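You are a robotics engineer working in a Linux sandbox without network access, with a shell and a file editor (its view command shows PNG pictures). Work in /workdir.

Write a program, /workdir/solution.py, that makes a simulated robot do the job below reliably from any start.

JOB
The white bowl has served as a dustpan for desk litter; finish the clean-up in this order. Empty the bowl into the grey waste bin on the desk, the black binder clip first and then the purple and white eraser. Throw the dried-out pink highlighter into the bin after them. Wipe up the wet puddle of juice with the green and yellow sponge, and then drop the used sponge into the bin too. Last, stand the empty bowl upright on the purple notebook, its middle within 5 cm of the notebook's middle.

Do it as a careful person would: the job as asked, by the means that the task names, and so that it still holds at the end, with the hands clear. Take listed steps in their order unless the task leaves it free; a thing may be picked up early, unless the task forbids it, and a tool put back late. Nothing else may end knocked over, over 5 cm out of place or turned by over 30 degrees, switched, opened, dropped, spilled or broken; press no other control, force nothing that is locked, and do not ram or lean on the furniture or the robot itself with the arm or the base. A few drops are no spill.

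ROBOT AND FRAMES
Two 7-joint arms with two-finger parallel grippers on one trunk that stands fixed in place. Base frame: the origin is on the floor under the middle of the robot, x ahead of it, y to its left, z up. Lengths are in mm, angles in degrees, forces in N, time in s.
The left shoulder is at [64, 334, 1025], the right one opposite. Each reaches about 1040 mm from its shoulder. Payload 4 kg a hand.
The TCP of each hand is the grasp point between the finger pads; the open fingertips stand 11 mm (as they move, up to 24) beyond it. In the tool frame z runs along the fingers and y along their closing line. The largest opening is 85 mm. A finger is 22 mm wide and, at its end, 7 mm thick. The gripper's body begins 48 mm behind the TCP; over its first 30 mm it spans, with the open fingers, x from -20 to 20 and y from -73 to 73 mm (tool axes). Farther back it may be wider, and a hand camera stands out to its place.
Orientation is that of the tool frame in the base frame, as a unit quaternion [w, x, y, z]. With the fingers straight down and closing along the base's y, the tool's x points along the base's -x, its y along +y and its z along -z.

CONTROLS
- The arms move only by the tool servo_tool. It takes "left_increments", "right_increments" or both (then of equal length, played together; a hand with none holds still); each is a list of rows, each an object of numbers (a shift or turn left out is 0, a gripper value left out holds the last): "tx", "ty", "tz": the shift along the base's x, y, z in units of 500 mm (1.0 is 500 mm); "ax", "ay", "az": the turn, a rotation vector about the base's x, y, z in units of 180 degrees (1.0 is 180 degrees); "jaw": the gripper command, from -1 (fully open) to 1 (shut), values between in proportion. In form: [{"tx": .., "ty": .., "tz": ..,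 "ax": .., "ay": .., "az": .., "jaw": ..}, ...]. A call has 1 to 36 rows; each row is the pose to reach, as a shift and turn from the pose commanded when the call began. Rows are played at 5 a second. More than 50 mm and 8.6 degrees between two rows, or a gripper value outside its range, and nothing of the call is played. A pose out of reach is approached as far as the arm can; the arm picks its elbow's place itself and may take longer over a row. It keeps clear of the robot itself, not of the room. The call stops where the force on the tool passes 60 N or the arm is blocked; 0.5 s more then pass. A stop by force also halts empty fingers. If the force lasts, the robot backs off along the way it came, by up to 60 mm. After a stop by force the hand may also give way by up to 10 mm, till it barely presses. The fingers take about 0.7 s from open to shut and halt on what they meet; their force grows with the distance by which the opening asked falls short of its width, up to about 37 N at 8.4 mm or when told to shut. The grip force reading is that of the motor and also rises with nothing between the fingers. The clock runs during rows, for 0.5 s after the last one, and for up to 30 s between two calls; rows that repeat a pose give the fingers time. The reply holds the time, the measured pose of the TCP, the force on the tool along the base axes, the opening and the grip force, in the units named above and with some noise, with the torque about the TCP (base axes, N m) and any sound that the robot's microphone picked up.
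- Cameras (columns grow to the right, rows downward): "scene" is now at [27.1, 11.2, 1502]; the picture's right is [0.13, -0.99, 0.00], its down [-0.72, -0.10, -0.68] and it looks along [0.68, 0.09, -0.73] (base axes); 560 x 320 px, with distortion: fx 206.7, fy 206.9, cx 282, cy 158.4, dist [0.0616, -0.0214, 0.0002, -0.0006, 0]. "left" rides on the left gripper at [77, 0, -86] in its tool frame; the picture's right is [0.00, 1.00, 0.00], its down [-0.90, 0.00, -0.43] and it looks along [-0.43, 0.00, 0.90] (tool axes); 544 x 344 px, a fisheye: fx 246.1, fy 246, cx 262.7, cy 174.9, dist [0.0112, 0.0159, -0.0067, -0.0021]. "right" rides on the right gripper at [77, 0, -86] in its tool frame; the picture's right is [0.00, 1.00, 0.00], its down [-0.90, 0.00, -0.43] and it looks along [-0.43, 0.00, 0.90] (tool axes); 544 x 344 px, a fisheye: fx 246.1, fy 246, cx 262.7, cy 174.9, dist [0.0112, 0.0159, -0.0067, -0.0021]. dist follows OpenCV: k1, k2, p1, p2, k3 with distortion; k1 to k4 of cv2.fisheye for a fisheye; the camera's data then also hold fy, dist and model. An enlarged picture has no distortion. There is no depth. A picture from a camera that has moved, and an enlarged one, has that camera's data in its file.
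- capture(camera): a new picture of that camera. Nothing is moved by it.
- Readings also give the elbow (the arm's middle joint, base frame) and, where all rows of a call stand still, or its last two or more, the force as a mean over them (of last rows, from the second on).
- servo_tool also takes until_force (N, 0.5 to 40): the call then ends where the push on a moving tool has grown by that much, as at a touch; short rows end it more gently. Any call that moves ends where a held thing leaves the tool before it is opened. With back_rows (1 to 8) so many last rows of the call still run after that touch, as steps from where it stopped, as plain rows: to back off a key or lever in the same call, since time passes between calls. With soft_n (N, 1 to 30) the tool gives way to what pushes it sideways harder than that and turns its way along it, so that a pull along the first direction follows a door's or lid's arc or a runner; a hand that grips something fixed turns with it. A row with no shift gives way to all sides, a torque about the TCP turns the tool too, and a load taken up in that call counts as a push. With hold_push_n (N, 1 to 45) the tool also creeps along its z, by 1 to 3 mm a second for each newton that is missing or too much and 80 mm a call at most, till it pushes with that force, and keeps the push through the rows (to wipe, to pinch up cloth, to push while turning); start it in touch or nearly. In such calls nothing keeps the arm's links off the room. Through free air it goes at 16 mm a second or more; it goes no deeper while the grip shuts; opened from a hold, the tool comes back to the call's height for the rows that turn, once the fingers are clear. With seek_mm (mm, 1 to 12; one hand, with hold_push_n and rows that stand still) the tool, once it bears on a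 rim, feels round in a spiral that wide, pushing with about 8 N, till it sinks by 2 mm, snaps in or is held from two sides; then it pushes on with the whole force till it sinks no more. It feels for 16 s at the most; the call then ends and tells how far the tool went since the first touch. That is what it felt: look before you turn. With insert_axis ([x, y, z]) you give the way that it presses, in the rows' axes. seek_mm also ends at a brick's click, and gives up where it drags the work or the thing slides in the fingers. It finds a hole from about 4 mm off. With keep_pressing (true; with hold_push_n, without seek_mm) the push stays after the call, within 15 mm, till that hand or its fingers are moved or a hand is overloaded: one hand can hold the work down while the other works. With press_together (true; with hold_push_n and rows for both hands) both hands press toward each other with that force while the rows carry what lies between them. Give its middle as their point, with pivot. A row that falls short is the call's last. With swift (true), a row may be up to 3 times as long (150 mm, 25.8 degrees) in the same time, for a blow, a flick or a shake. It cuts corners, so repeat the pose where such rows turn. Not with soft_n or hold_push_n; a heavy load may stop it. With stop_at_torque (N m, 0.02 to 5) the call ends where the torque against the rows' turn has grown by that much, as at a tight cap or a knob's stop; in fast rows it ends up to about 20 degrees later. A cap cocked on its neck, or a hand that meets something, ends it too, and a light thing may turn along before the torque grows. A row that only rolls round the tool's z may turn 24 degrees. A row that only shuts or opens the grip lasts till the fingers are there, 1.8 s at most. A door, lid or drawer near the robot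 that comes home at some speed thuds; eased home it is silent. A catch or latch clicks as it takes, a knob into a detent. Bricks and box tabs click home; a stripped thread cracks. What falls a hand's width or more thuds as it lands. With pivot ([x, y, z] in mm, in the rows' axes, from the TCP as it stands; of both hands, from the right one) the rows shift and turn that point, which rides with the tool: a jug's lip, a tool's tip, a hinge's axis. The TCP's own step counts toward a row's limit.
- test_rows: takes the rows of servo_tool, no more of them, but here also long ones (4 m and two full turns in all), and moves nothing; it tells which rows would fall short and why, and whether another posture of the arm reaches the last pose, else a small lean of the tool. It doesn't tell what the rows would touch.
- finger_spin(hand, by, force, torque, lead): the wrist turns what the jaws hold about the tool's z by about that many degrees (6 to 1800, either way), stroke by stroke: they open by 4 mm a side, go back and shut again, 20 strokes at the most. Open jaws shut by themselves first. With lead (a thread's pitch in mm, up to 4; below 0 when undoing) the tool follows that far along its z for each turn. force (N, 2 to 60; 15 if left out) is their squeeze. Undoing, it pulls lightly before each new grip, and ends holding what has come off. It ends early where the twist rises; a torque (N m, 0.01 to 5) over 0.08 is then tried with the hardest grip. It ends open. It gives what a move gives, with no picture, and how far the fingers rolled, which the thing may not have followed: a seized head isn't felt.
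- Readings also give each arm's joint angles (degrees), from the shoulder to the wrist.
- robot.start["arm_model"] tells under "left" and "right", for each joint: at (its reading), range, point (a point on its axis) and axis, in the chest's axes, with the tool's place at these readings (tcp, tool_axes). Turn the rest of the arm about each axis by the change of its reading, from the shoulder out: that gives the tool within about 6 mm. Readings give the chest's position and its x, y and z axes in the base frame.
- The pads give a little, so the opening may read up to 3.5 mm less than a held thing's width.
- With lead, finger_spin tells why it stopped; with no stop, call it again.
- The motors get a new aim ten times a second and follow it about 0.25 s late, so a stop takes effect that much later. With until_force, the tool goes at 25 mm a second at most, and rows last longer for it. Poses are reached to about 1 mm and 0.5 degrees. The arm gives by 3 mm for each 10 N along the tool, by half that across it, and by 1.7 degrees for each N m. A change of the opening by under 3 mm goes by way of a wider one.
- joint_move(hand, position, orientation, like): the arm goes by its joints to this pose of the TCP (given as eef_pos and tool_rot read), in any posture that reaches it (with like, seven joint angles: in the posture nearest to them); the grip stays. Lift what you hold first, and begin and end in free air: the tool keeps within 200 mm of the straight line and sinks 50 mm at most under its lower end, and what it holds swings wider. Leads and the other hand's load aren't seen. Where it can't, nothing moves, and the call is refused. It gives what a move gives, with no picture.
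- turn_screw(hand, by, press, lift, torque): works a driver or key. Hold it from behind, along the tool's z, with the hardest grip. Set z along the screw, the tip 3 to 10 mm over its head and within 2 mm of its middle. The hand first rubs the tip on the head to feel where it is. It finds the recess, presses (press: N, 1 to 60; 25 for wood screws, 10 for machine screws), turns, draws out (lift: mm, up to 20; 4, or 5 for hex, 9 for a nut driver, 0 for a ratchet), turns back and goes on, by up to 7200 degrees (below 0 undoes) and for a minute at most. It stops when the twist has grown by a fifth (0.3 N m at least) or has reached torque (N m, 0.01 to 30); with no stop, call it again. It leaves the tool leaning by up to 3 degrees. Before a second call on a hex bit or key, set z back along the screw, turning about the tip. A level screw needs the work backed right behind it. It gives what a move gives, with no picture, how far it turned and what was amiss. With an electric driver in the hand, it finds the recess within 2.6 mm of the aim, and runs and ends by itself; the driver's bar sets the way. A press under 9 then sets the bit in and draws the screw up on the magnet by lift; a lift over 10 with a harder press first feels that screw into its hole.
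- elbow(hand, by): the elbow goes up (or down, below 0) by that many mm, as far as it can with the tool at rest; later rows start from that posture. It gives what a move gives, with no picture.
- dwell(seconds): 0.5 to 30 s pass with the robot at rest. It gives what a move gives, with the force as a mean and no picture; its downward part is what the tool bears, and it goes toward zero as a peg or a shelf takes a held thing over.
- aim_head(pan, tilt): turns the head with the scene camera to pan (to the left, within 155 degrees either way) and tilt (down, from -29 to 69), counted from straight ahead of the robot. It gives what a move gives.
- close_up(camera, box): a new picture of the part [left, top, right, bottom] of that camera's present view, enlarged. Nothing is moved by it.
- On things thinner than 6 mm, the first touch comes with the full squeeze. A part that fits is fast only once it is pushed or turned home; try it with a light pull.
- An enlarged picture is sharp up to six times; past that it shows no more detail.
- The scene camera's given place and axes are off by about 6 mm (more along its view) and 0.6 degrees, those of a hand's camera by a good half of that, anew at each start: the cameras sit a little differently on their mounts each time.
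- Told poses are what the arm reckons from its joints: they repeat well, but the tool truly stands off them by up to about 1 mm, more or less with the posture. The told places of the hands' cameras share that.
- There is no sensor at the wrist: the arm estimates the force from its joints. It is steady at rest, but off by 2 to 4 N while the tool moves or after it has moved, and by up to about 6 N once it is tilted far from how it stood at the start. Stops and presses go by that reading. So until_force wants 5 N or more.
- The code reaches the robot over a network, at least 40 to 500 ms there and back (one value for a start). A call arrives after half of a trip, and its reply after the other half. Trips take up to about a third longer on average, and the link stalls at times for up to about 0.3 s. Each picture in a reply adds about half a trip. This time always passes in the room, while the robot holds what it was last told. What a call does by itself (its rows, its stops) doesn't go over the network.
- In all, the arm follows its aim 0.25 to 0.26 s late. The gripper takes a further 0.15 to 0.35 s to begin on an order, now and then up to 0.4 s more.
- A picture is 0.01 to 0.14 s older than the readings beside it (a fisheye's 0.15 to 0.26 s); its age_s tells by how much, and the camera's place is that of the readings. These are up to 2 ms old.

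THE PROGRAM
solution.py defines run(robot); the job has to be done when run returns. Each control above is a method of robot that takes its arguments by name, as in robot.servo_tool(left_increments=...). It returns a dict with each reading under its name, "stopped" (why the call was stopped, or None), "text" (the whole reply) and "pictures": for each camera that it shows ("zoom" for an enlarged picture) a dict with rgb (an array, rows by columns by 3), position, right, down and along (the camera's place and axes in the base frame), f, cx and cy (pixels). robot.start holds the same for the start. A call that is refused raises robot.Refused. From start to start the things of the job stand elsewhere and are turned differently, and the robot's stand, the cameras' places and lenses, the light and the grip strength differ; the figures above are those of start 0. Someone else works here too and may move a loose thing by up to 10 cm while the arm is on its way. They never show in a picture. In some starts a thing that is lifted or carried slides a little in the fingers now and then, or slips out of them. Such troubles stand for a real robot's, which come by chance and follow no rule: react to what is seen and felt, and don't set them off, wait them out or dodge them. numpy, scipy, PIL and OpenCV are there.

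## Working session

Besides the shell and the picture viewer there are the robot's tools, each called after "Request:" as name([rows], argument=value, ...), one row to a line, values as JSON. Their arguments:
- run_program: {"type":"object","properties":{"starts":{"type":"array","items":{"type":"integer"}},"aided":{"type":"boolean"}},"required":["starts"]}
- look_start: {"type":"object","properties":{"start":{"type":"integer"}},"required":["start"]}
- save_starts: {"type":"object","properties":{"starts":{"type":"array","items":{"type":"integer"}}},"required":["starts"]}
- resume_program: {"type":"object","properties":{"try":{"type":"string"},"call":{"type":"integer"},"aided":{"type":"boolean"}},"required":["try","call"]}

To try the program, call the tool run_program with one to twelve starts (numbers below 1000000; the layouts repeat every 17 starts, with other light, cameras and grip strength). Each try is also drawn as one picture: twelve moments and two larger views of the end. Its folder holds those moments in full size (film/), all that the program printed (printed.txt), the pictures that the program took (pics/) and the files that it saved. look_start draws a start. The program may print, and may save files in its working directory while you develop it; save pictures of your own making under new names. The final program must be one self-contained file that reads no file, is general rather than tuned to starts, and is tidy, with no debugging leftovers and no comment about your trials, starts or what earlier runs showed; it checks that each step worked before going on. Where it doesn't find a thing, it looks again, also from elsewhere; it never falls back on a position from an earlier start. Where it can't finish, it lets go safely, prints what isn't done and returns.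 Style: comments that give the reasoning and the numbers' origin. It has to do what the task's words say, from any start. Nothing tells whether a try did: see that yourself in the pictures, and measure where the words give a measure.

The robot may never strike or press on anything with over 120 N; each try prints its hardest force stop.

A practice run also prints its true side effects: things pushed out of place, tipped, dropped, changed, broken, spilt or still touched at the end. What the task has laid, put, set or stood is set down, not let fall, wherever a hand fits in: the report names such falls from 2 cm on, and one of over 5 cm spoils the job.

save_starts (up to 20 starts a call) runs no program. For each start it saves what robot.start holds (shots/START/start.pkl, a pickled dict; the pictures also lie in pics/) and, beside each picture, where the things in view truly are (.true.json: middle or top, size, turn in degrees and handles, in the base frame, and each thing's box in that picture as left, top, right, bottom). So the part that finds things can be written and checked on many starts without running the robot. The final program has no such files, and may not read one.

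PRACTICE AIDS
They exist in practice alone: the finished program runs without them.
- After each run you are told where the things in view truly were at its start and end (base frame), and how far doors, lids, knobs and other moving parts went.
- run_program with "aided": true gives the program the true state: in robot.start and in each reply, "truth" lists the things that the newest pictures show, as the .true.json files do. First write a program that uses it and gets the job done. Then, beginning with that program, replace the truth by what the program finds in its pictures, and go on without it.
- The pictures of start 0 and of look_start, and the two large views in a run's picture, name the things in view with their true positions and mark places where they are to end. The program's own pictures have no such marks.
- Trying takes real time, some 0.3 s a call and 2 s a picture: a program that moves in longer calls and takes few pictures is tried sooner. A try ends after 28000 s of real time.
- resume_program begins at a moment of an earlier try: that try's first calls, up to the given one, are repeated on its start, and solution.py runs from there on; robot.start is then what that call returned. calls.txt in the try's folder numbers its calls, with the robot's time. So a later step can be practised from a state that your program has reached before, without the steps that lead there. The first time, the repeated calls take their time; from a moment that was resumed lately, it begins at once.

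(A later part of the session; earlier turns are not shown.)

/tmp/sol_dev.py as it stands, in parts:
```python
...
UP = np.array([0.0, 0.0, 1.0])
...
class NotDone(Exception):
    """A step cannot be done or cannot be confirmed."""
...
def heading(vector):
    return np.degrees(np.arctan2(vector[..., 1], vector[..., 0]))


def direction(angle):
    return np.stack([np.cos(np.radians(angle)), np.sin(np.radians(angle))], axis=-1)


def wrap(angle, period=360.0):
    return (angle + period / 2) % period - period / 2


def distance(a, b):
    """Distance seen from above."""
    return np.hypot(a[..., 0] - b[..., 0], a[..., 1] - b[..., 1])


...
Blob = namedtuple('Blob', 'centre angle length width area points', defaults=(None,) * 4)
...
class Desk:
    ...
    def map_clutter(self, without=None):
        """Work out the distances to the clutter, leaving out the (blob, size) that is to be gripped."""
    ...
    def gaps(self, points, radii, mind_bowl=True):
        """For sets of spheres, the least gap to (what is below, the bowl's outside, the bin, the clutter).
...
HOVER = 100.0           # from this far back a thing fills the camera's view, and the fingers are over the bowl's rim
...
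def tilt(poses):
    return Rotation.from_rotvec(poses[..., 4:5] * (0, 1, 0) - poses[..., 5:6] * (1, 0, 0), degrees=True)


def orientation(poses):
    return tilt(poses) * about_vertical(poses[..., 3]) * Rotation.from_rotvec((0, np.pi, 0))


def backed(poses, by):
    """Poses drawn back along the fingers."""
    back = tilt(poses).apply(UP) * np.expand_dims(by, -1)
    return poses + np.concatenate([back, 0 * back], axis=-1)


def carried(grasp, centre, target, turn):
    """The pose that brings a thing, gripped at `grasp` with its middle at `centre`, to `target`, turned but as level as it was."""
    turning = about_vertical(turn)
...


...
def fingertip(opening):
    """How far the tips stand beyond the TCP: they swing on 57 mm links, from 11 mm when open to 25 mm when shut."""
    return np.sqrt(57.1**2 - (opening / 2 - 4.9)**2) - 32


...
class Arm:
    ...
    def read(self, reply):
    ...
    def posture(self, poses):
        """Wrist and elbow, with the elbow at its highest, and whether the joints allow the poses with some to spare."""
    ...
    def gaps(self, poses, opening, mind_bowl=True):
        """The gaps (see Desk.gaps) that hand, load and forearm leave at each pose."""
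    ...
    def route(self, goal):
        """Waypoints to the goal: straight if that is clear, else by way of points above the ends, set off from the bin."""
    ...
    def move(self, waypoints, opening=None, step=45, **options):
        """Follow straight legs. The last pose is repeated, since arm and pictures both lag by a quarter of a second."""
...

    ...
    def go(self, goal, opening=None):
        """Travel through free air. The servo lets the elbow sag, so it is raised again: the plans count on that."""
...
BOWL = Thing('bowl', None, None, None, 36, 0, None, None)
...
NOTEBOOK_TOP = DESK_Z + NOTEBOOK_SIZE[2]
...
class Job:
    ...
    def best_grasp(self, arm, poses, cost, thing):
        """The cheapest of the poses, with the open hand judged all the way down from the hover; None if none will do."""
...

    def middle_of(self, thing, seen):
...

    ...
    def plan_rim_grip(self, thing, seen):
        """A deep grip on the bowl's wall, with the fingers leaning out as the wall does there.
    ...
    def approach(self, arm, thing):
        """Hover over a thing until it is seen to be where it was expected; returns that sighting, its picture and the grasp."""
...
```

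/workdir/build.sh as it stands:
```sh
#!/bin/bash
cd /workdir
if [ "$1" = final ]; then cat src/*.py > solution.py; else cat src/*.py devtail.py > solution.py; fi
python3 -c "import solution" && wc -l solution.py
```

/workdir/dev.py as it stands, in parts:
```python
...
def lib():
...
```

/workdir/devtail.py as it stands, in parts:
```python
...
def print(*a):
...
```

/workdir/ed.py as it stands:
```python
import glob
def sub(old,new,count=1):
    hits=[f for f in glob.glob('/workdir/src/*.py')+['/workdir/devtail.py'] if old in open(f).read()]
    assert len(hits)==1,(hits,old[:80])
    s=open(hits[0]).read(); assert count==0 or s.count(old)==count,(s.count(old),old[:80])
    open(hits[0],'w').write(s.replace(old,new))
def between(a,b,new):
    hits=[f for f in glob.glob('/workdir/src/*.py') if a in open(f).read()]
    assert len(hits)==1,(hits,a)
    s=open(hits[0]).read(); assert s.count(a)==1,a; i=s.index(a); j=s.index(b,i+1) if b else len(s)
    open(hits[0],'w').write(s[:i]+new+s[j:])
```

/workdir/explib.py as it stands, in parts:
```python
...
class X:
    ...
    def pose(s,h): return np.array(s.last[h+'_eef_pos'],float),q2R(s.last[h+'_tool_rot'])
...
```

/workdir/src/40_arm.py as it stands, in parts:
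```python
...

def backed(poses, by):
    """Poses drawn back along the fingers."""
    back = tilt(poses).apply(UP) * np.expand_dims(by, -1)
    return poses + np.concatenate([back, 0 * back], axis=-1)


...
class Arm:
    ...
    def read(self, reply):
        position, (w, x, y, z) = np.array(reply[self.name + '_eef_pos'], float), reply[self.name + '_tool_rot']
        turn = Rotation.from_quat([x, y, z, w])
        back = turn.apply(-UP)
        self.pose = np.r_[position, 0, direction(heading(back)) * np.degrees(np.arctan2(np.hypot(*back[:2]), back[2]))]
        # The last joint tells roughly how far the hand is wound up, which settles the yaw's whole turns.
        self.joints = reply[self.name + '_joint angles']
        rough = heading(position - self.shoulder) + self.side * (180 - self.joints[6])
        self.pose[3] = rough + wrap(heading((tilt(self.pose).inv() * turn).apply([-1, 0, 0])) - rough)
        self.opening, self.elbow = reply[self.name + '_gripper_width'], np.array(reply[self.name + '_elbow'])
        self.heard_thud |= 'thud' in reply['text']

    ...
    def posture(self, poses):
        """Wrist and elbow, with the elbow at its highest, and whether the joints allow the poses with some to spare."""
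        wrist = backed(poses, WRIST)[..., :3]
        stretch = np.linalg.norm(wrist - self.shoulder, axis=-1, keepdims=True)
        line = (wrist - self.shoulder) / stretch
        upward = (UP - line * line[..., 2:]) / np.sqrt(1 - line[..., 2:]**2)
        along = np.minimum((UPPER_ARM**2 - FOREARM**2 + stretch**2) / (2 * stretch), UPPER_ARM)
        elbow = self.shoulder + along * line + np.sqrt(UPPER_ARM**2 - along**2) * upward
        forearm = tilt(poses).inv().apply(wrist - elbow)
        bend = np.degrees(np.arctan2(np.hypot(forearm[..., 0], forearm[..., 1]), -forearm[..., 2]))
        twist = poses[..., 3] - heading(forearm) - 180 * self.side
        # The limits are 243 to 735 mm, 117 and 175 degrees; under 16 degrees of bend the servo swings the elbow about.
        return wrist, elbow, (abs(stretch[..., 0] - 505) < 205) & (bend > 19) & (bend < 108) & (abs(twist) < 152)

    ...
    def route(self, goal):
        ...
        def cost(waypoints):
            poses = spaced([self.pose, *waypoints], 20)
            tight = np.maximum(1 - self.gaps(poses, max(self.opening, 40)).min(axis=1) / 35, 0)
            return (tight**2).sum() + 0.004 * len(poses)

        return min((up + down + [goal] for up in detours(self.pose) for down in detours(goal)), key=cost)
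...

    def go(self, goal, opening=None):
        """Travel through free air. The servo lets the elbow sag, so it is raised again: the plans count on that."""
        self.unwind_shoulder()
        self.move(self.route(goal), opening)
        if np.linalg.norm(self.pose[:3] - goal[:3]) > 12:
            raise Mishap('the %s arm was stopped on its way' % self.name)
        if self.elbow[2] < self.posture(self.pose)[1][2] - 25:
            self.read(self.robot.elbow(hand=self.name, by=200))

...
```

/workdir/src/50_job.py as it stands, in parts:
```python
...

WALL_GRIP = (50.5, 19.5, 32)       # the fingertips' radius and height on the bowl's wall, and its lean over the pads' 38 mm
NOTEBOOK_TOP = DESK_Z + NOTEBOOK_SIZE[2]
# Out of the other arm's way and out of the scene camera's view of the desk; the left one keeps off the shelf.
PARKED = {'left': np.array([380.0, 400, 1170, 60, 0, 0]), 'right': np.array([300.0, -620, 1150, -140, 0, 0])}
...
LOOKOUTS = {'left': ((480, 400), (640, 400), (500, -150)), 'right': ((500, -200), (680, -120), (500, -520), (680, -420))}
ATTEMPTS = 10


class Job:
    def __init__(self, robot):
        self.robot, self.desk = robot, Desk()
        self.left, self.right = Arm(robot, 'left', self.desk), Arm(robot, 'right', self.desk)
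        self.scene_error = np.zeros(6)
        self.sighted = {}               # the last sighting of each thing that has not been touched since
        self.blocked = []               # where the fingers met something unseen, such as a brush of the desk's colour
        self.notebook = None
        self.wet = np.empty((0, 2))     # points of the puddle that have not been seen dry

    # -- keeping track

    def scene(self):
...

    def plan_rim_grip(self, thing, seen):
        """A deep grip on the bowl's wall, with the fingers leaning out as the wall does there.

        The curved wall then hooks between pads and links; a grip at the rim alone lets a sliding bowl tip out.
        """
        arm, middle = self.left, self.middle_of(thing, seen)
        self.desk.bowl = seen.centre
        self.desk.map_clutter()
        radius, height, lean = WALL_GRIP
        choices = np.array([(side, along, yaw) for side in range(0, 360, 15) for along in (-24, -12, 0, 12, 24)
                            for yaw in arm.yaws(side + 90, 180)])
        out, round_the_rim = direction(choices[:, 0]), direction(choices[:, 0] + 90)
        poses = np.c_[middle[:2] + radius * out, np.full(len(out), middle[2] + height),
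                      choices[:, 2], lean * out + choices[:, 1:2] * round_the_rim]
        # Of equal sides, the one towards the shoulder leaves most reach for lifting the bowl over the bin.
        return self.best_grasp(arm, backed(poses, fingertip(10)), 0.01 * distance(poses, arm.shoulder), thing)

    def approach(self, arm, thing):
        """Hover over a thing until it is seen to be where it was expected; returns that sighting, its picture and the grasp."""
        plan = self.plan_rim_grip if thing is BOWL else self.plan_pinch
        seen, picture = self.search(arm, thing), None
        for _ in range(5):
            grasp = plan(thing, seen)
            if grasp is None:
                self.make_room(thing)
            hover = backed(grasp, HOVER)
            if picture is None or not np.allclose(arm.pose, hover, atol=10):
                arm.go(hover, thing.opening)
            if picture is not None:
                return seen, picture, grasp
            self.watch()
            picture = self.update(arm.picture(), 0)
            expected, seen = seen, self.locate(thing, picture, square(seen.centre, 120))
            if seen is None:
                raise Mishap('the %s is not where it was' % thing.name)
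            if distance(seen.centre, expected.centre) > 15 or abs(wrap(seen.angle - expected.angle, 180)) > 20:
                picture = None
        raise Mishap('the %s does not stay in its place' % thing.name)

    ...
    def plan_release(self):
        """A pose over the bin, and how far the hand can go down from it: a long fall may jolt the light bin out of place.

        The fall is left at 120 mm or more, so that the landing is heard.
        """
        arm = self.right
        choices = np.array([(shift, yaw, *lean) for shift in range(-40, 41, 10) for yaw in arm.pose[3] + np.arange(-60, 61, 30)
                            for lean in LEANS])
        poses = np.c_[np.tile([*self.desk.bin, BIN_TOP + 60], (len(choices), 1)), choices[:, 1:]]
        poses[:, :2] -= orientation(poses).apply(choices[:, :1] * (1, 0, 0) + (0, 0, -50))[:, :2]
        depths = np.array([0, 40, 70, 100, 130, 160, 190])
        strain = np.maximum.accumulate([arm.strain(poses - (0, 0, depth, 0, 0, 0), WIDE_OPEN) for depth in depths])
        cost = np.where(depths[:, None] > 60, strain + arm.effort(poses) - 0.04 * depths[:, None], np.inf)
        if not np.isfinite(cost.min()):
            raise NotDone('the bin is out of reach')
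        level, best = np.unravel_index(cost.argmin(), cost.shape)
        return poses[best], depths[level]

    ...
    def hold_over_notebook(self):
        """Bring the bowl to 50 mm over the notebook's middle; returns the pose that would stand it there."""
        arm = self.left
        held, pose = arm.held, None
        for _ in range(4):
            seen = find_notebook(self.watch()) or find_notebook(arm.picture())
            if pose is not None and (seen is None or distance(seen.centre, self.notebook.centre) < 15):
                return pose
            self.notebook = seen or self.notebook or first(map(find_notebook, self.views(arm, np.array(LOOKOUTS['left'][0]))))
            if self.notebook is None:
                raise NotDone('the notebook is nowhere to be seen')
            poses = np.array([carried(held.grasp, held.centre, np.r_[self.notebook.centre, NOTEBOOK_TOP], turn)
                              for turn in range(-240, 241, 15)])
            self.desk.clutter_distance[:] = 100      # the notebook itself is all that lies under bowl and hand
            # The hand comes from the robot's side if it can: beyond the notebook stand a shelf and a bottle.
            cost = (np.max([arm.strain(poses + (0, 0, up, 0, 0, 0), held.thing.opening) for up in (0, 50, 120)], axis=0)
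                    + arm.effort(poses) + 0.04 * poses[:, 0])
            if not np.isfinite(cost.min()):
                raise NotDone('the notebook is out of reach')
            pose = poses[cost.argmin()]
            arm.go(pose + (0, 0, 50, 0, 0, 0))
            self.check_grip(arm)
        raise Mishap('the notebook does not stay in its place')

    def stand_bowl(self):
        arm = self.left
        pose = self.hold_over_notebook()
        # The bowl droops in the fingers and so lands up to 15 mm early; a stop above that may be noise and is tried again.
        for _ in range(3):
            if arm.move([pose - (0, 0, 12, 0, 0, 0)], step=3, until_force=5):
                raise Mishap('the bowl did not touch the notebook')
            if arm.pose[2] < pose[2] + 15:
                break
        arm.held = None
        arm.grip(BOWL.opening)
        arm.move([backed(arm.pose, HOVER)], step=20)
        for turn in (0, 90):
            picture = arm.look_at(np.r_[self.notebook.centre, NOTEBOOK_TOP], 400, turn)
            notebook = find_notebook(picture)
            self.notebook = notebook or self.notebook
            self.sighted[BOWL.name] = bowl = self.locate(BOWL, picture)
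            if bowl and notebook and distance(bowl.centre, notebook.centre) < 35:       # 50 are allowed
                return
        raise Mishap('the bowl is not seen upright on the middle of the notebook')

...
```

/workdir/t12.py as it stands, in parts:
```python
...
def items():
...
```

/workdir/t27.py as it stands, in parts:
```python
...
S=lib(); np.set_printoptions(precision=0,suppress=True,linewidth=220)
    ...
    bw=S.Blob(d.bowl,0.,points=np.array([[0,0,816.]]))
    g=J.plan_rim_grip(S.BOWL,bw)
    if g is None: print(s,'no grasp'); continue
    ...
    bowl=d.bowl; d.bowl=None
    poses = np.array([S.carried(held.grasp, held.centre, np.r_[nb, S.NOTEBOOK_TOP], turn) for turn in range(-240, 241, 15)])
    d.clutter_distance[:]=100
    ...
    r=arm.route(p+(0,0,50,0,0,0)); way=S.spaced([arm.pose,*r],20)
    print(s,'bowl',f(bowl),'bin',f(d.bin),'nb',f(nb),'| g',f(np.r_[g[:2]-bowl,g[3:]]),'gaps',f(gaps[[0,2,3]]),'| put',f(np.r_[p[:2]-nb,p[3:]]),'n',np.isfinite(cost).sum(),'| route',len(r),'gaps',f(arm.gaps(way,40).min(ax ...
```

```bash
cd /workdir && cat > /tmp/x.py <<'EOF'
from ed import *
between('''    def plan_rim_grip(self, thing, seen):''','''    def approach(self''','''    def standing_cost(self, poses):
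        """The cost of standing the bowl on the notebook with each pose. It favours a hand on the robot's side, away from the clutter."""
        self.desk.clutter_distance[:] = 100      # the notebook itself is all that lies under bowl and hand
        strain = [self.left.strain(poses + (0, 0, up, 0, 0, 0), BOWL.opening, mind_bowl=False) for up in (0, 50, 120)]
        return np.max(strain, axis=0) + 0.02 * (poses[:, 0] - self.notebook.centre[0])

    def plan_wall_grip(self, thing, seen):
        """A grip on the bowl with which it can also be stood on the notebook, and with little turning on the way."""
        self.desk.bowl = seen.centre
        poses = wall_grips(self.middle_of(thing, seen))
        cost = 0.01 * distance(poses, self.left.shoulder)       # the near side leaves most reach for lifting it over the bin
        if self.notebook:
            ends = wall_grips(np.r_[self.notebook.centre, NOTEBOOK_TOP])
            standing = np.minimum(self.standing_cost(ends.reshape(-1, 6)), 100).reshape(cost.shape)
            cost += (standing[:, None] + 0.01 * abs(ends[:, None, :, 3] - poses[:, :, None, 3])).min(axis=2)
        self.desk.map_clutter()
        return self.best_grasp(self.left, poses.reshape(-1, 6), cost.ravel(), thing)

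''')
sub('self.plan_rim_grip if','self.plan_wall_grip if')
sub('''WALL_GRIP = (50.5, 19.5, 32)       # the fingertips' radius and height on the bowl's wall, and its lean over the pads' 38 mm
''','')
sub('''# Out of the other arm's way and out of the scene camera's view of the desk; the left one keeps off the shelf.''','''# Out of the other arm's way and out of the scene camera's view of the desk.''')
sub('''ATTEMPTS = 10

''','''ATTEMPTS = 10


def wall_grips(foot):
    """Grips on the wall of a bowl that stands at `foot`: a row for each way of holding it, a column for each yaw.

    The tips go down to 20 mm over the foot, where the wall's radius is 50.5 mm and it leans out by 32 degrees along
    the pads. So deep, the curved wall hooks behind the pads; held at its rim, a bowl that slides a little tips out.
    """
    poses = np.array([[(*(foot[:2] + 50.5 * direction(yaw + flip)), foot[2] + 20, yaw,
                        *(32 * direction(yaw + flip) + sideways * direction(yaw))) for yaw in range(-90, 451, 15)]
                      for flip in (-90, 90) for sideways in (-24, -12, 0, 12, 24)])
    return backed(poses.reshape(-1, 6), fingertip(15)).reshape(poses.shape)

''')
between('''            poses = np.array([carried(held.grasp, held.centre, np.r_[self.notebook.centre, NOTEBOOK_TOP], turn)''','''            if not np.isfinite(cost.min()):
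                raise NotDone('the notebook is out''','''            turns = np.arange(-300, 301, 15)
            poses = np.array([carried(held.grasp, held.centre, np.r_[self.notebook.centre, NOTEBOOK_TOP], turn) for turn in turns])
            cost = self.standing_cost(poses) + 0.01 * abs(turns)
''')
EOF
PYTHONPATH=. python3 /tmp/x.py; python3 - <<'EOF'
s=open('/workdir/t27.py').read()
s=s.replace("g=J.plan_rim_grip(S.BOWL,bw)","J.notebook=S.Blob(nb,0.); g=J.plan_wall_grip(S.BOWL,bw)").replace("range(-240, 241, 15)","range(-300, 301, 15)")
import re
s=re.sub(r"    cost = \(np.max.*\n","    cost = J.standing_cost(poses)+0.01*abs(np.arange(-300,301,15))\n",s)
open('/workdir/t27.py','w').write(s)
EOF
python3 t27.py
```

```text
0 bowl 494 -128 bin 525 100 nb 550 412 | g -62 -17 105 -31 -8 gaps 8 125 38 | put -45 -45 135 -23 -23 n 6 | route 3 gaps 63 25 bad 0 / 61 minx 432
1 bowl 495 -359 bin 524 52 nb 542 472 | g -45 45 225 -23 23 gaps 8 103 126 | put -55 32 240 -28 16 n 11 | route 3 gaps 63 73 bad 0 / 71 minx 450
2 bowl 462 -239 bin 525 50 nb 517 408 | g -62 -17 105 -31 -8 gaps 8 183 138 | put -45 -45 135 -23 -23 n 11 | route 3 gaps 63 68 bad 0 / 62 minx 400
3 bowl 418 -139 bin 422 141 nb 461 463 | g 55 32 120 28 16 gaps 8 35 18 | put -55 32 240 -28 16 n 15 | route 3 gaps 63 49 bad 0 / 61 minx 406
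4 bowl 575 -120 bin 575 150 nb 525 410 | g -49 -42 -45 -31 -14 gaps 6 168 36 | put -36 -53 -30 -26 -22 n 8 | route 3 gaps 63 41 bad 0 / 59 minx 470
5 bowl 464 -143 bin 520 89 nb 483 407 | g -64 0 90 -32 0 gaps 8 123 30 | put -32 55 390 -16 28 n 11 | route 3 gaps 63 16 bad 0 / 70 minx 400
6 bowl 600 -146 bin 537 136 nb 581 415 | g -60 -21 105 -28 -20 gaps 6 138 103 | put -60 -21 105 -28 -20 n 7 | route 3 gaps 63 29 bad 0 / 64 minx 514
7 bowl 508 -136 bin 525 100 nb 564 368 | g -49 -42 -45 -31 -14 gaps 6 140 93 | put -49 -42 -45 -31 -14 n 9 | route 3 gaps 63 34 bad 8 / 58 minx 459
8 bowl 459 -175 bin 480 91 nb 600 489 | g -55 -32 120 -28 -16 gaps 8 142 91 | put -45 -45 135 -23 -23 n 7 | route 3 gaps 63 51 bad 0 / 64 minx 404
9 bowl 530 -65 bin 496 183 nb 470 455 | g -55 -32 120 -28 -16 gaps 8 142 23 | put -45 45 405 -23 23 n 11 | route 3 gaps 63 5 bad 0 / 69 minx 403
10 bowl 544 -160 bin 525 126 nb 574 396 | g -55 -32 120 -28 -16 gaps 8 148 95 | put -17 62 375 -8 31 n 3 | route 3 gaps 63 11 bad 0 / 66 minx 489
11 bowl 525 -120 bin 525 150 nb 636 517 | g -55 -32 120 -28 -16 gaps 8 160 40 | put -45 -45 135 -23 -23 n 3 | route 3 gaps 63 37 bad 0 / 62 minx 470
12 bowl 518 -193 bin 487 81 nb 607 408 | g -64 -5 90 -32 -12 gaps 6 125 98 | put -60 -21 105 -28 -20 n 8 | route 3 gaps 63 32 bad 0 / 60 minx 454
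13 bowl 575 -170 bin 537 154 nb 590 475 | g -55 -32 120 -28 -16 gaps 8 161 91 | put 32 -55 210 16 -28 n 4 | route 3 gaps 63 32 bad 0 / 67 minx 520
14 bowl 526 -140 bin 575 100 nb 636 465 | g -55 -32 120 -28 -16 gaps 8 154 101 | put -45 -45 135 -23 -23 n 2 | route 3 gaps 63 38 bad 0 / 61 minx 471
15 bowl 531 -124 bin 489 120 nb 549 450 | g -55 -32 120 -28 -16 gaps 8 123 18 | put 32 -55 210 16 -28 n 7 | route 3 gaps 63 37 bad 0 / 59 minx 476
16 bowl 554 -142 bin 540 149 nb 529 426 | g -49 -42 -45 -31 -14 gaps 6 165 88 | put -36 -53 -30 -26 -22 n 9 | route 3 gaps 63 28 bad 0 / 63 minx 472
```

```bash
cd /workdir && sed -i 's/(standing\[:, None\] + 0.01 \* abs/(standing[:, None] + 0.03 * abs/; s/self.standing_cost(poses) + 0.01 \* abs(turns)/self.standing_cost(poses) + 0.03 * abs(turns)/' src/50_job.py && sed -i "s/+0.01\*abs(np/+0.03*abs(np/; s/'minx %.0f'%way\[:,0\].min())/'minx %.0f'%way[:,0].min(),'tilt %.0f'%np.degrees(np.arccos((S.orientation(way)*S.orientation(g).inv()).apply(S.UP)[:,2].min())), ''.join('.x'[int(b)] for b in ~arm.posture(way)[2]) if (~arm.posture(way)[2]).any() else '')/" t27.py && python3 t27.py
```

```text
0 bowl 494 -128 bin 525 100 nb 550 412 | g -62 -17 105 -31 -8 gaps 8 125 38 | put -45 -45 135 -23 -23 n 6 | route 3 gaps 63 25 bad 0 / 61 minx 432 tilt 1 
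1 bowl 495 -359 bin 524 52 nb 542 472 | g -45 45 225 -23 23 gaps 8 103 126 | put -45 45 225 -23 23 n 11 | route 3 gaps 63 74 bad 0 / 72 minx 450 tilt 0 
2 bowl 462 -239 bin 525 50 nb 517 408 | g -62 -17 105 -31 -8 gaps 8 183 138 | put -45 -45 135 -23 -23 n 11 | route 3 gaps 63 68 bad 0 / 62 minx 400 tilt 10 
3 bowl 418 -139 bin 422 141 nb 461 463 | g 55 32 120 28 16 gaps 8 35 18 | put 55 32 120 28 16 n 15 | route 3 gaps 63 45 bad 0 / 61 minx 473 tilt 25 
4 bowl 575 -120 bin 575 150 nb 525 410 | g -49 -42 -45 -31 -14 gaps 6 168 36 | put -36 -53 -30 -26 -22 n 8 | route 3 gaps 63 41 bad 0 / 59 minx 470 tilt 25 
5 bowl 464 -143 bin 520 89 nb 483 407 | g -59 26 255 -25 31 gaps 4 24 49 | put -59 26 255 -25 31 n 8 | route 3 gaps 63 22 bad 9 / 64 minx 357 tilt 0 xxxxxxxxx.......................................................
6 bowl 600 -146 bin 537 136 nb 581 415 | g -60 -21 105 -28 -20 gaps 6 138 103 | put -60 -21 105 -28 -20 n 7 | route 3 gaps 63 29 bad 0 / 64 minx 514 tilt 14 
7 bowl 508 -136 bin 525 100 nb 564 368 | g -49 -42 -45 -31 -14 gaps 6 140 93 | put -49 -42 -45 -31 -14 n 9 | route 3 gaps 63 34 bad 8 / 58 minx 459 tilt 33 ...........................................xxxxxxxx.......
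8 bowl 459 -175 bin 480 91 nb 600 489 | g -55 -32 120 -28 -16 gaps 8 142 91 | put -45 -45 135 -23 -23 n 7 | route 3 gaps 63 51 bad 0 / 64 minx 404 tilt 9 
9 bowl 530 -65 bin 496 183 nb 470 455 | g -55 -32 120 -28 -16 gaps 8 142 23 | put 55 -32 240 28 -16 n 11 | route 3 gaps 63 37 bad 0 / 57 minx 475 tilt 20 
10 bowl 544 -160 bin 525 126 nb 574 396 | g -60 -21 105 -28 -20 gaps 6 153 91 | put -60 -21 105 -28 -20 n 8 | route 3 gaps 63 20 bad 0 / 63 minx 484 tilt 14 
11 bowl 525 -120 bin 525 150 nb 636 517 | g -55 -32 120 -28 -16 gaps 8 160 40 | put -45 -45 135 -23 -23 n 3 | route 3 gaps 63 37 bad 0 / 62 minx 470 tilt 5 
12 bowl 518 -193 bin 487 81 nb 607 408 | g -64 -5 90 -32 -12 gaps 6 125 98 | put -60 -21 105 -28 -20 n 8 | route 3 gaps 63 32 bad 0 / 60 minx 454 tilt 5 
13 bowl 575 -170 bin 537 154 nb 590 475 | g -64 7 75 -37 -15 gaps 4 170 58 | put -63 -10 90 -32 -24 n 6 | route 3 gaps 63 60 bad 0 / 62 minx 511 tilt 5 
14 bowl 526 -140 bin 575 100 nb 636 465 | g -55 -32 120 -28 -16 gaps 8 154 101 | put -45 -45 135 -23 -23 n 2 | route 3 gaps 63 38 bad 0 / 61 minx 471 tilt 10 
15 bowl 531 -124 bin 489 120 nb 549 450 | g -36 -53 150 -26 -22 gaps 6 112 24 | put -36 -53 150 -26 -22 n 4 | route 3 gaps 63 25 bad 0 / 64 minx 495 tilt 14 
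16 bowl 554 -142 bin 540 149 nb 529 426 | g -49 -42 -45 -31 -14 gaps 6 165 88 | put -36 -53 -30 -26 -22 n 9 | route 3 gaps 63 28 bad 0 / 63 minx 472 tilt 33 
```

```bash
cd /workdir && cat > /tmp/x.py <<'EOF'
from ed import *
between('''    def standing_cost(self, poses):''','''    def approach(self''','''    def lifting_strain(self, poses):
        """For the hand at a standing bowl: the worst strain on the ways straight up with it and back along the fingers without it."""
        self.desk.clutter_distance[:] = 100      # what the bowl stands on is no clutter
        flat = poses.reshape(-1, 6)
        ways = [flat + (0, 0, up, 0, 0, 0) for up in (0, 80, 160, 240)] + [backed(flat, HOVER)]
        return np.max([self.left.strain(way, BOWL.opening, mind_bowl=False) for way in ways], axis=0).reshape(poses.shape[:-1])

    def standing_cost(self, poses, turns):
        """The cost of standing the bowl on the notebook, best from the robot's side, away from the clutter, and with little turning."""
        return self.lifting_strain(poses) + 0.02 * (poses[..., 0] - self.notebook.centre[0]) + 0.03 * abs(turns)

    def plan_wall_grip(self, thing, seen):
        """A grip on the bowl with which it can also be lifted over the bin and stood on the notebook."""
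        self.desk.bowl = seen.centre
        poses = wall_grips(self.middle_of(thing, seen))
        cost = self.lifting_strain(poses) + 0.01 * distance(poses, self.left.shoulder)
        if self.notebook:
            ends = wall_grips(np.r_[self.notebook.centre, NOTEBOOK_TOP])[:, None]
            cost += self.standing_cost(ends, ends[..., 3] - poses[:, :, None, 3]).min(axis=2)
        self.desk.map_clutter()
        return self.best_grasp(self.left, poses.reshape(-1, 6), cost.ravel(), thing)

''')
sub('self.standing_cost(poses) + 0.03 * abs(turns)','self.standing_cost(poses, turns)')
sub('''            tight = np.maximum(1 - self.gaps(poses, max(self.opening, 40)).min(axis=1) / 35, 0)
            return (tight**2).sum() + 0.004 * len(poses)
''','''            tight = np.maximum(1 - self.gaps(poses, max(self.opening, 40)).min(axis=1) / 35, 0)
            return (tight**2 + 0.05 * ~self.posture(poses)[2] + 0.004).sum()
''')
EOF
PYTHONPATH=. python3 /tmp/x.py; sed -i "s/J.standing_cost(poses)+0.03\*abs(np.arange(-300,301,15))/J.standing_cost(poses,np.arange(-300,301,15))/" t27.py; time python3 t27.py
```

```text
0 bowl 494 -128 bin 525 100 nb 550 412 | g -60 -23 -60 -40 5 gaps 4 110 32 | put -26 -59 -15 -31 -25 n 4 | route 3 gaps 63 18 bad 0 / 64 minx 417 tilt 19 
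1 bowl 495 -359 bin 524 52 nb 542 472 | g -45 45 225 -23 23 gaps 8 103 126 | put -45 45 225 -23 23 n 7 | route 3 gaps 63 74 bad 0 / 72 minx 450 tilt 0 
2 bowl 462 -239 bin 525 50 nb 517 408 | g -62 -17 105 -31 -8 gaps 8 183 138 | put -45 -45 135 -23 -23 n 5 | route 3 gaps 63 68 bad 0 / 62 minx 400 tilt 10 
3 bowl 418 -139 bin 422 141 nb 461 463 | g 60 21 105 28 20 gaps 6 29 12 | put 28 58 150 6 34 n 7 | route 3 gaps 63 53 bad 0 / 62 minx 478 tilt 14 
4 bowl 575 -120 bin 575 150 nb 525 410 | g -63 -10 90 -32 -24 gaps 4 166 32 | put -59 -26 105 -25 -31 n 6 | route 3 gaps 63 30 bad 0 / 61 minx 424 tilt 9 
5 bowl 464 -143 bin 520 89 nb 483 407 | g -64 0 90 -32 0 gaps 8 123 30 | put 17 62 345 8 31 n 3 | route 3 gaps 63 18 bad 0 / 66 minx 400 tilt 55 
6 bowl 600 -146 bin 537 136 nb 581 415 | g -62 -17 105 -31 -8 gaps 8 129 110 | put 0 64 360 -0 32 n 1 | route 3 gaps 63 5 bad 0 / 66 minx 538 tilt 57 
7 bowl 508 -136 bin 525 100 nb 564 368 | g -55 -32 120 -28 -16 gaps 8 140 98 | put 0 64 360 0 32 n 1 | route 3 gaps 63 7 bad 0 / 65 minx 453 tilt 54 
8 bowl 459 -175 bin 480 91 nb 600 489 | g -55 -32 120 -28 -16 gaps 8 142 91 | put -45 -45 135 -23 -23 n 4 | route 3 gaps 63 51 bad 0 / 64 minx 404 tilt 9 
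9 bowl 530 -65 bin 496 183 nb 470 455 | g -55 -32 120 -28 -16 gaps 8 142 23 | put 17 62 345 8 31 n 3 | route 3 gaps 63 17 bad 0 / 66 minx 475 tilt 49 
10 bowl 544 -160 bin 525 126 nb 574 396 | g -62 -17 105 -31 -8 gaps 8 144 102 | put 0 64 360 -0 32 n 1 | route 3 gaps 63 10 bad 0 / 66 minx 475 tilt 58 
11 bowl 525 -120 bin 525 150 nb 636 517 | g -55 -32 120 -28 -16 gaps 8 160 40 | put -45 -45 135 -23 -23 n 2 | route 3 gaps 63 37 bad 0 / 62 minx 470 tilt 5 
12 bowl 518 -193 bin 487 81 nb 607 408 | g -62 -17 105 -31 -8 gaps 8 125 91 | put -55 -32 120 -28 -16 n 2 | route 3 gaps 63 37 bad 2 / 60 minx 456 tilt 5 ..........................................................xx
13 bowl 575 -170 bin 537 154 nb 590 475 | g -64 -5 90 -32 -12 gaps 6 158 67 | put -5 64 360 -12 32 n 2 | route 3 gaps 63 1 bad 0 / 71 minx 511 tilt 65 
14 bowl 526 -140 bin 575 100 nb 636 465 | g -55 -32 120 -28 -16 gaps 8 154 101 | put -45 -45 135 -23 -23 n 1 | route 3 gaps 63 38 bad 0 / 61 minx 471 tilt 10 
15 bowl 531 -124 bin 489 120 nb 549 450 | g -55 -32 120 -28 -16 gaps 8 123 18 | put 32 -55 210 16 -28 n 2 | route 3 gaps 63 37 bad 0 / 59 minx 476 tilt 11 
16 bowl 554 -142 bin 540 149 nb 529 426 | g -55 -32 120 -28 -16 gaps 8 160 95 | put 0 64 360 0 32 n 1 | route 3 gaps 63 8 bad 0 / 67 minx 499 tilt 54 
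real	0m3.556s
user	0m3.607s
sys	0m0.136s
```

```bash
cd /workdir && cat > /tmp/x.py <<'EOF'
from ed import *
sub('(abs(stretch[..., 0] - 505) < 205)','(abs(stretch[..., 0] - 488) < 222)')
sub('[backed(flat, HOVER)]','[backed(flat, 70)]')
EOF
PYTHONPATH=. python3 /tmp/x.py; time python3 t27.py; python3 - <<'EOF'
import pickle
st=pickle.load(open('/workdir/shots/0/start.pkl','rb'))
for j in st['arm_model']['left']['joints'] if 'joints' in st['arm_model']['left'] else st['arm_model']['left'].items(): print(j)
EOF
```

```text
0 bowl 494 -128 bin 525 100 nb 550 412 | g -60 -21 105 -28 -20 gaps 6 137 21 | put -60 -21 105 -28 -20 n 5 | route 3 gaps 63 33 bad 0 / 58 minx 434 tilt 5 
1 bowl 495 -359 bin 524 52 nb 542 472 | g -45 45 225 -23 23 gaps 8 103 126 | put -45 45 225 -23 23 n 7 | route 3 gaps 63 74 bad 0 / 72 minx 450 tilt 0 
2 bowl 462 -239 bin 525 50 nb 517 408 | g -62 -17 105 -31 -8 gaps 8 183 138 | put -45 -45 135 -23 -23 n 5 | route 3 gaps 63 68 bad 0 / 62 minx 400 tilt 10 
3 bowl 418 -139 bin 422 141 nb 461 463 | g 60 21 105 28 20 gaps 6 29 12 | put 28 58 150 6 34 n 7 | route 3 gaps 63 53 bad 0 / 62 minx 478 tilt 14 
4 bowl 575 -120 bin 575 150 nb 525 410 | g -63 -10 90 -32 -24 gaps 4 166 32 | put -59 -26 105 -25 -31 n 6 | route 3 gaps 63 30 bad 0 / 61 minx 424 tilt 9 
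5 bowl 464 -143 bin 520 89 nb 483 407 | g -64 0 90 -32 0 gaps 8 123 30 | put -45 -45 135 -23 -23 n 5 | route 3 gaps 63 44 bad 0 / 56 minx 400 tilt 2 
6 bowl 600 -146 bin 537 136 nb 581 415 | g -64 7 75 -37 -15 gaps 4 137 118 | put -63 -10 90 -32 -24 n 5 | route 3 gaps 63 31 bad 0 / 60 minx 514 tilt 0 
7 bowl 508 -136 bin 525 100 nb 564 368 | g -63 -10 90 -32 -24 gaps 4 135 105 | put -63 -10 90 -32 -24 n 6 | route 3 gaps 63 23 bad 0 / 61 minx 445 tilt 5 
8 bowl 459 -175 bin 480 91 nb 600 489 | g -55 -32 120 -28 -16 gaps 8 142 91 | put -45 -45 135 -23 -23 n 4 | route 3 gaps 63 51 bad 0 / 64 minx 404 tilt 9 
9 bowl 530 -65 bin 496 183 nb 470 455 | g -55 -32 120 -28 -16 gaps 8 142 23 | put 17 62 345 8 31 n 3 | route 3 gaps 63 17 bad 0 / 66 minx 475 tilt 49 
10 bowl 544 -160 bin 525 126 nb 574 396 | g -64 7 75 -37 -15 gaps 4 154 111 | put -63 -10 90 -32 -24 n 5 | route 3 gaps 63 21 bad 0 / 62 minx 480 tilt 0 
11 bowl 525 -120 bin 525 150 nb 636 517 | g -55 -32 120 -28 -16 gaps 8 160 40 | put -45 -45 135 -23 -23 n 2 | route 3 gaps 63 37 bad 0 / 62 minx 470 tilt 5 
12 bowl 518 -193 bin 487 81 nb 607 408 | g -62 -17 105 -31 -8 gaps 8 125 91 | put -55 -32 120 -28 -16 n 2 | route 3 gaps 63 37 bad 2 / 60 minx 456 tilt 5 ..........................................................xx
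13 bowl 575 -170 bin 537 154 nb 590 475 | g -64 7 75 -37 -15 gaps 4 170 58 | put -63 -10 90 -32 -24 n 5 | route 3 gaps 63 60 bad 0 / 62 minx 511 tilt 5 
14 bowl 526 -140 bin 575 100 nb 636 465 | g -55 -32 120 -28 -16 gaps 8 154 101 | put -45 -45 135 -23 -23 n 1 | route 3 gaps 63 38 bad 0 / 61 minx 471 tilt 10 
15 bowl 531 -124 bin 489 120 nb 549 450 | g -60 -21 105 -28 -20 gaps 6 122 12 | put -60 -21 105 -28 -20 n 4 | route 3 gaps 63 50 bad 0 / 59 minx 471 tilt 9 
16 bowl 554 -142 bin 540 149 nb 529 426 | g -40 -50 -30 -37 -16 gaps 4 179 84 | put -26 -59 -15 -31 -25 n 6 | route 3 gaps 63 27 bad 0 / 63 minx 487 tilt 28 
('at', [42.03, 14.48, 2.83, 59.27, -0.74, 106.32, 140.46])
('range', [[-175.0, 175.0], [-126.0, 126.0], [-175.0, 175.0], [2.0, 145.0], [-175.0, 175.0], [-117.0, 117.0], [-175.0, 175.0]])
('point', [[60.0, 330.0, -128.4], [63.6, 334.0, 0.0], [106.9, 303.5, 203.7], [142.0, 263.3, 407.3], [292.3, 131.1, 465.6], [370.7, 66.3, 495.3], [370.5, 66.3, 327.8]])
('axis', [[0.0, 0.0, -1.0], [0.6696, 0.7428, 0.0], [0.1857, -0.1674, 0.9682], [0.6333, 0.7738, 0.0123], [0.7407, -0.6106, 0.2801], [0.6361, 0.7716, -0.0001], [-0.0007, 0.0005, -1.0]])
('slides', [False, False, False, False, False, False, False])
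('tcp', [370.3, 66.3, 185.8])
('tool_axes', [[-1.0, -0.0006, 0.0007], [-0.0006, 1.0, 0.0005], [-0.0007, 0.0005, -1.0]])
real	0m3.521s
user	0m3.568s
sys	0m0.144s
```

```bash
cd /workdir && cat > /tmp/x.py <<'EOF'
from ed import *
sub('''def backed(poses, by):''','''def pose_of(position, turn, rough_yaw):
    """The pose for a TCP and a rotation of the tool; the rough yaw settles the whole turns."""
    back = turn.apply(-UP)
    pose = np.r_[position, 0, direction(heading(back)) * np.degrees(np.arctan2(np.hypot(*back[:2]), back[2]))]
    pose[3] = rough_yaw + wrap(heading((tilt(pose).inv() * turn).apply([-1, 0, 0])) - rough_yaw)
    return pose


def backed(poses, by):''')
between('''        turn = Rotation.from_quat([x, y, z, w])''','''        self.opening, self.elbow =''','''        self.joints = reply[self.name + '_joint angles']
        # The last joint tells roughly how far the hand is wound up.
        self.pose = pose_of(position, Rotation.from_quat([x, y, z, w]), heading(position - self.shoulder) + self.side * (180 - self.joints[6]))
''')
between('''def wall_grips(foot):''','''class Job:''','''def wall_grips(foot):
    """Grips on the wall of a bowl that stands at `foot`: a row for each way of holding it, a column for each side.

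    The tips go down to 20 mm over the foot, where the wall's radius is 50.5 mm and it leans out by 32 degrees along
    the pads. So deep, the curved wall hooks behind the pads; held at its rim, a bowl that slides a little tips out.
    The hand camera may be on either side, and the hand may swivel about the pads' middle.
    """
    ways = []
    for yaw, swivel in itertools.product((-90, 90), (-20, -10, 0, 10, 20)):
        straight = backed(np.array([50.5, 0, 20, yaw, 32, 0]), fingertip(15))
        ways.append(pose_of(straight[:3], orientation(straight) * Rotation.from_euler('y', swivel, degrees=True), yaw))
    return np.array([[carried(way, 0, foot, side) for side in range(-180, 541, 15)] for way in ways])


''')
EOF
PYTHONPATH=. python3 /tmp/x.py; time python3 t27.py; ./build.sh
```

```text
0 bowl 494 -128 bin 525 100 nb 550 412 | g -62 -17 108 -28 -18 gaps 7 132 23 | put -62 -17 108 -28 -18 n 5 | route 3 gaps 63 33 bad 0 / 58 minx 432 tilt 5 
1 bowl 495 -359 bin 524 52 nb 542 472 | g -45 45 225 -23 23 gaps 8 103 126 | put -45 45 225 -23 23 n 7 | route 3 gaps 63 74 bad 0 / 72 minx 450 tilt 0 
2 bowl 462 -239 bin 525 50 nb 517 408 | g -62 -17 105 -31 -8 gaps 8 183 138 | put -45 -45 135 -23 -23 n 5 | route 3 gaps 63 68 bad 0 / 62 minx 400 tilt 10 
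3 bowl 418 -139 bin 422 141 nb 461 463 | g -55 -32 120 -28 -16 gaps 8 147 86 | put 45 -45 225 23 -23 n 5 | route 3 gaps 63 53 bad 0 / 61 minx 363 tilt 14 
4 bowl 575 -120 bin 575 150 nb 525 410 | g -64 0 96 -31 -21 gaps 6 154 33 | put -62 -17 111 -24 -28 n 5 | route 3 gaps 63 32 bad 0 / 56 minx 463 tilt 5 
5 bowl 464 -143 bin 520 89 nb 483 407 | g -64 0 93 -32 -11 gaps 7 135 23 | put -55 -32 123 -22 -25 n 6 | route 3 gaps 63 44 bad 0 / 56 minx 400 tilt 1 
6 bowl 600 -146 bin 537 136 nb 581 415 | g -64 0 93 -32 -11 gaps 7 130 115 | put -62 -17 108 -28 -18 n 3 | route 3 gaps 63 36 bad 0 / 60 minx 516 tilt 5 
7 bowl 508 -136 bin 525 100 nb 564 368 | g -64 0 96 -31 -21 gaps 6 124 106 | put -64 0 96 -31 -21 n 5 | route 3 gaps 63 38 bad 0 / 58 minx 444 tilt 5 
8 bowl 459 -175 bin 480 91 nb 600 489 | g -55 -32 120 -28 -16 gaps 8 142 91 | put -45 -45 135 -23 -23 n 4 | route 3 gaps 63 51 bad 0 / 64 minx 404 tilt 9 
9 bowl 530 -65 bin 496 183 nb 470 455 | g -55 -32 120 -28 -16 gaps 8 142 23 | put 17 62 345 8 31 n 3 | route 3 gaps 63 17 bad 0 / 66 minx 475 tilt 49 
10 bowl 544 -160 bin 525 126 nb 574 396 | g -64 0 96 -31 -21 gaps 6 156 102 | put -64 0 96 -31 -21 n 5 | route 3 gaps 63 37 bad 0 / 61 minx 480 tilt 9 
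11 bowl 525 -120 bin 525 150 nb 636 517 | g -55 -32 120 -28 -16 gaps 8 160 40 | put -45 -45 135 -23 -23 n 2 | route 3 gaps 63 37 bad 0 / 62 minx 470 tilt 5 
12 bowl 518 -193 bin 487 81 nb 607 408 | g -62 -17 105 -31 -8 gaps 8 125 91 | put -55 -32 120 -28 -16 n 2 | route 3 gaps 63 37 bad 2 / 60 minx 456 tilt 5 ..........................................................xx
13 bowl 575 -170 bin 537 154 nb 590 475 | g -62 17 81 -35 -12 gaps 6 162 53 | put -62 -17 111 -24 -28 n 4 | route 3 gaps 63 21 bad 0 / 61 minx 513 tilt 1 
14 bowl 526 -140 bin 575 100 nb 636 465 | g -55 -32 120 -28 -16 gaps 8 154 101 | put -45 -45 135 -23 -23 n 1 | route 3 gaps 63 38 bad 0 / 61 minx 471 tilt 10 
15 bowl 531 -124 bin 489 120 nb 549 450 | g -64 0 96 -31 -21 gaps 6 118 29 | put -62 -17 111 -24 -28 n 6 | route 3 gaps 63 23 bad 0 / 58 minx 467 tilt 5 
16 bowl 554 -142 bin 540 149 nb 529 426 | g -64 0 96 -31 -21 gaps 6 169 105 | put -62 -17 111 -24 -28 n 6 | route 3 gaps 63 34 bad 0 / 61 minx 454 tilt 9 
1354 solution.py
real	0m4.144s
user	0m4.189s
sys	0m0.148s
```

```bash
cd /workdir && cat > /tmp/x.py <<'EOF'
from ed import *
sub('''    def go(self, goal, opening=None):''','''    def go(self, goal, opening=None, step=45):''')
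sub('''        self.move(self.route(goal), opening)
''','''        self.move(self.route(goal), opening, step)
''')
sub('''            arm.go(pose + (0, 0, 50, 0, 0, 0))
''','''            arm.go(pose + (0, 0, 50, 0, 0, 0), step=30)      # gently: it weighs 3 N and is held far off its middle
''')
sub('''        arm.move([backed(arm.pose, HOVER)], step=20)
        for turn in (0, 90):''','''        arm.move([backed(arm.pose, 70), backed(arm.pose, 70) + (0, 0, 50, 0, 0, 0)], step=20)
        for turn in (0, 90):''')
EOF
PYTHONPATH=. python3 /tmp/x.py; ./build.sh
```

```text
1354 solution.py
```

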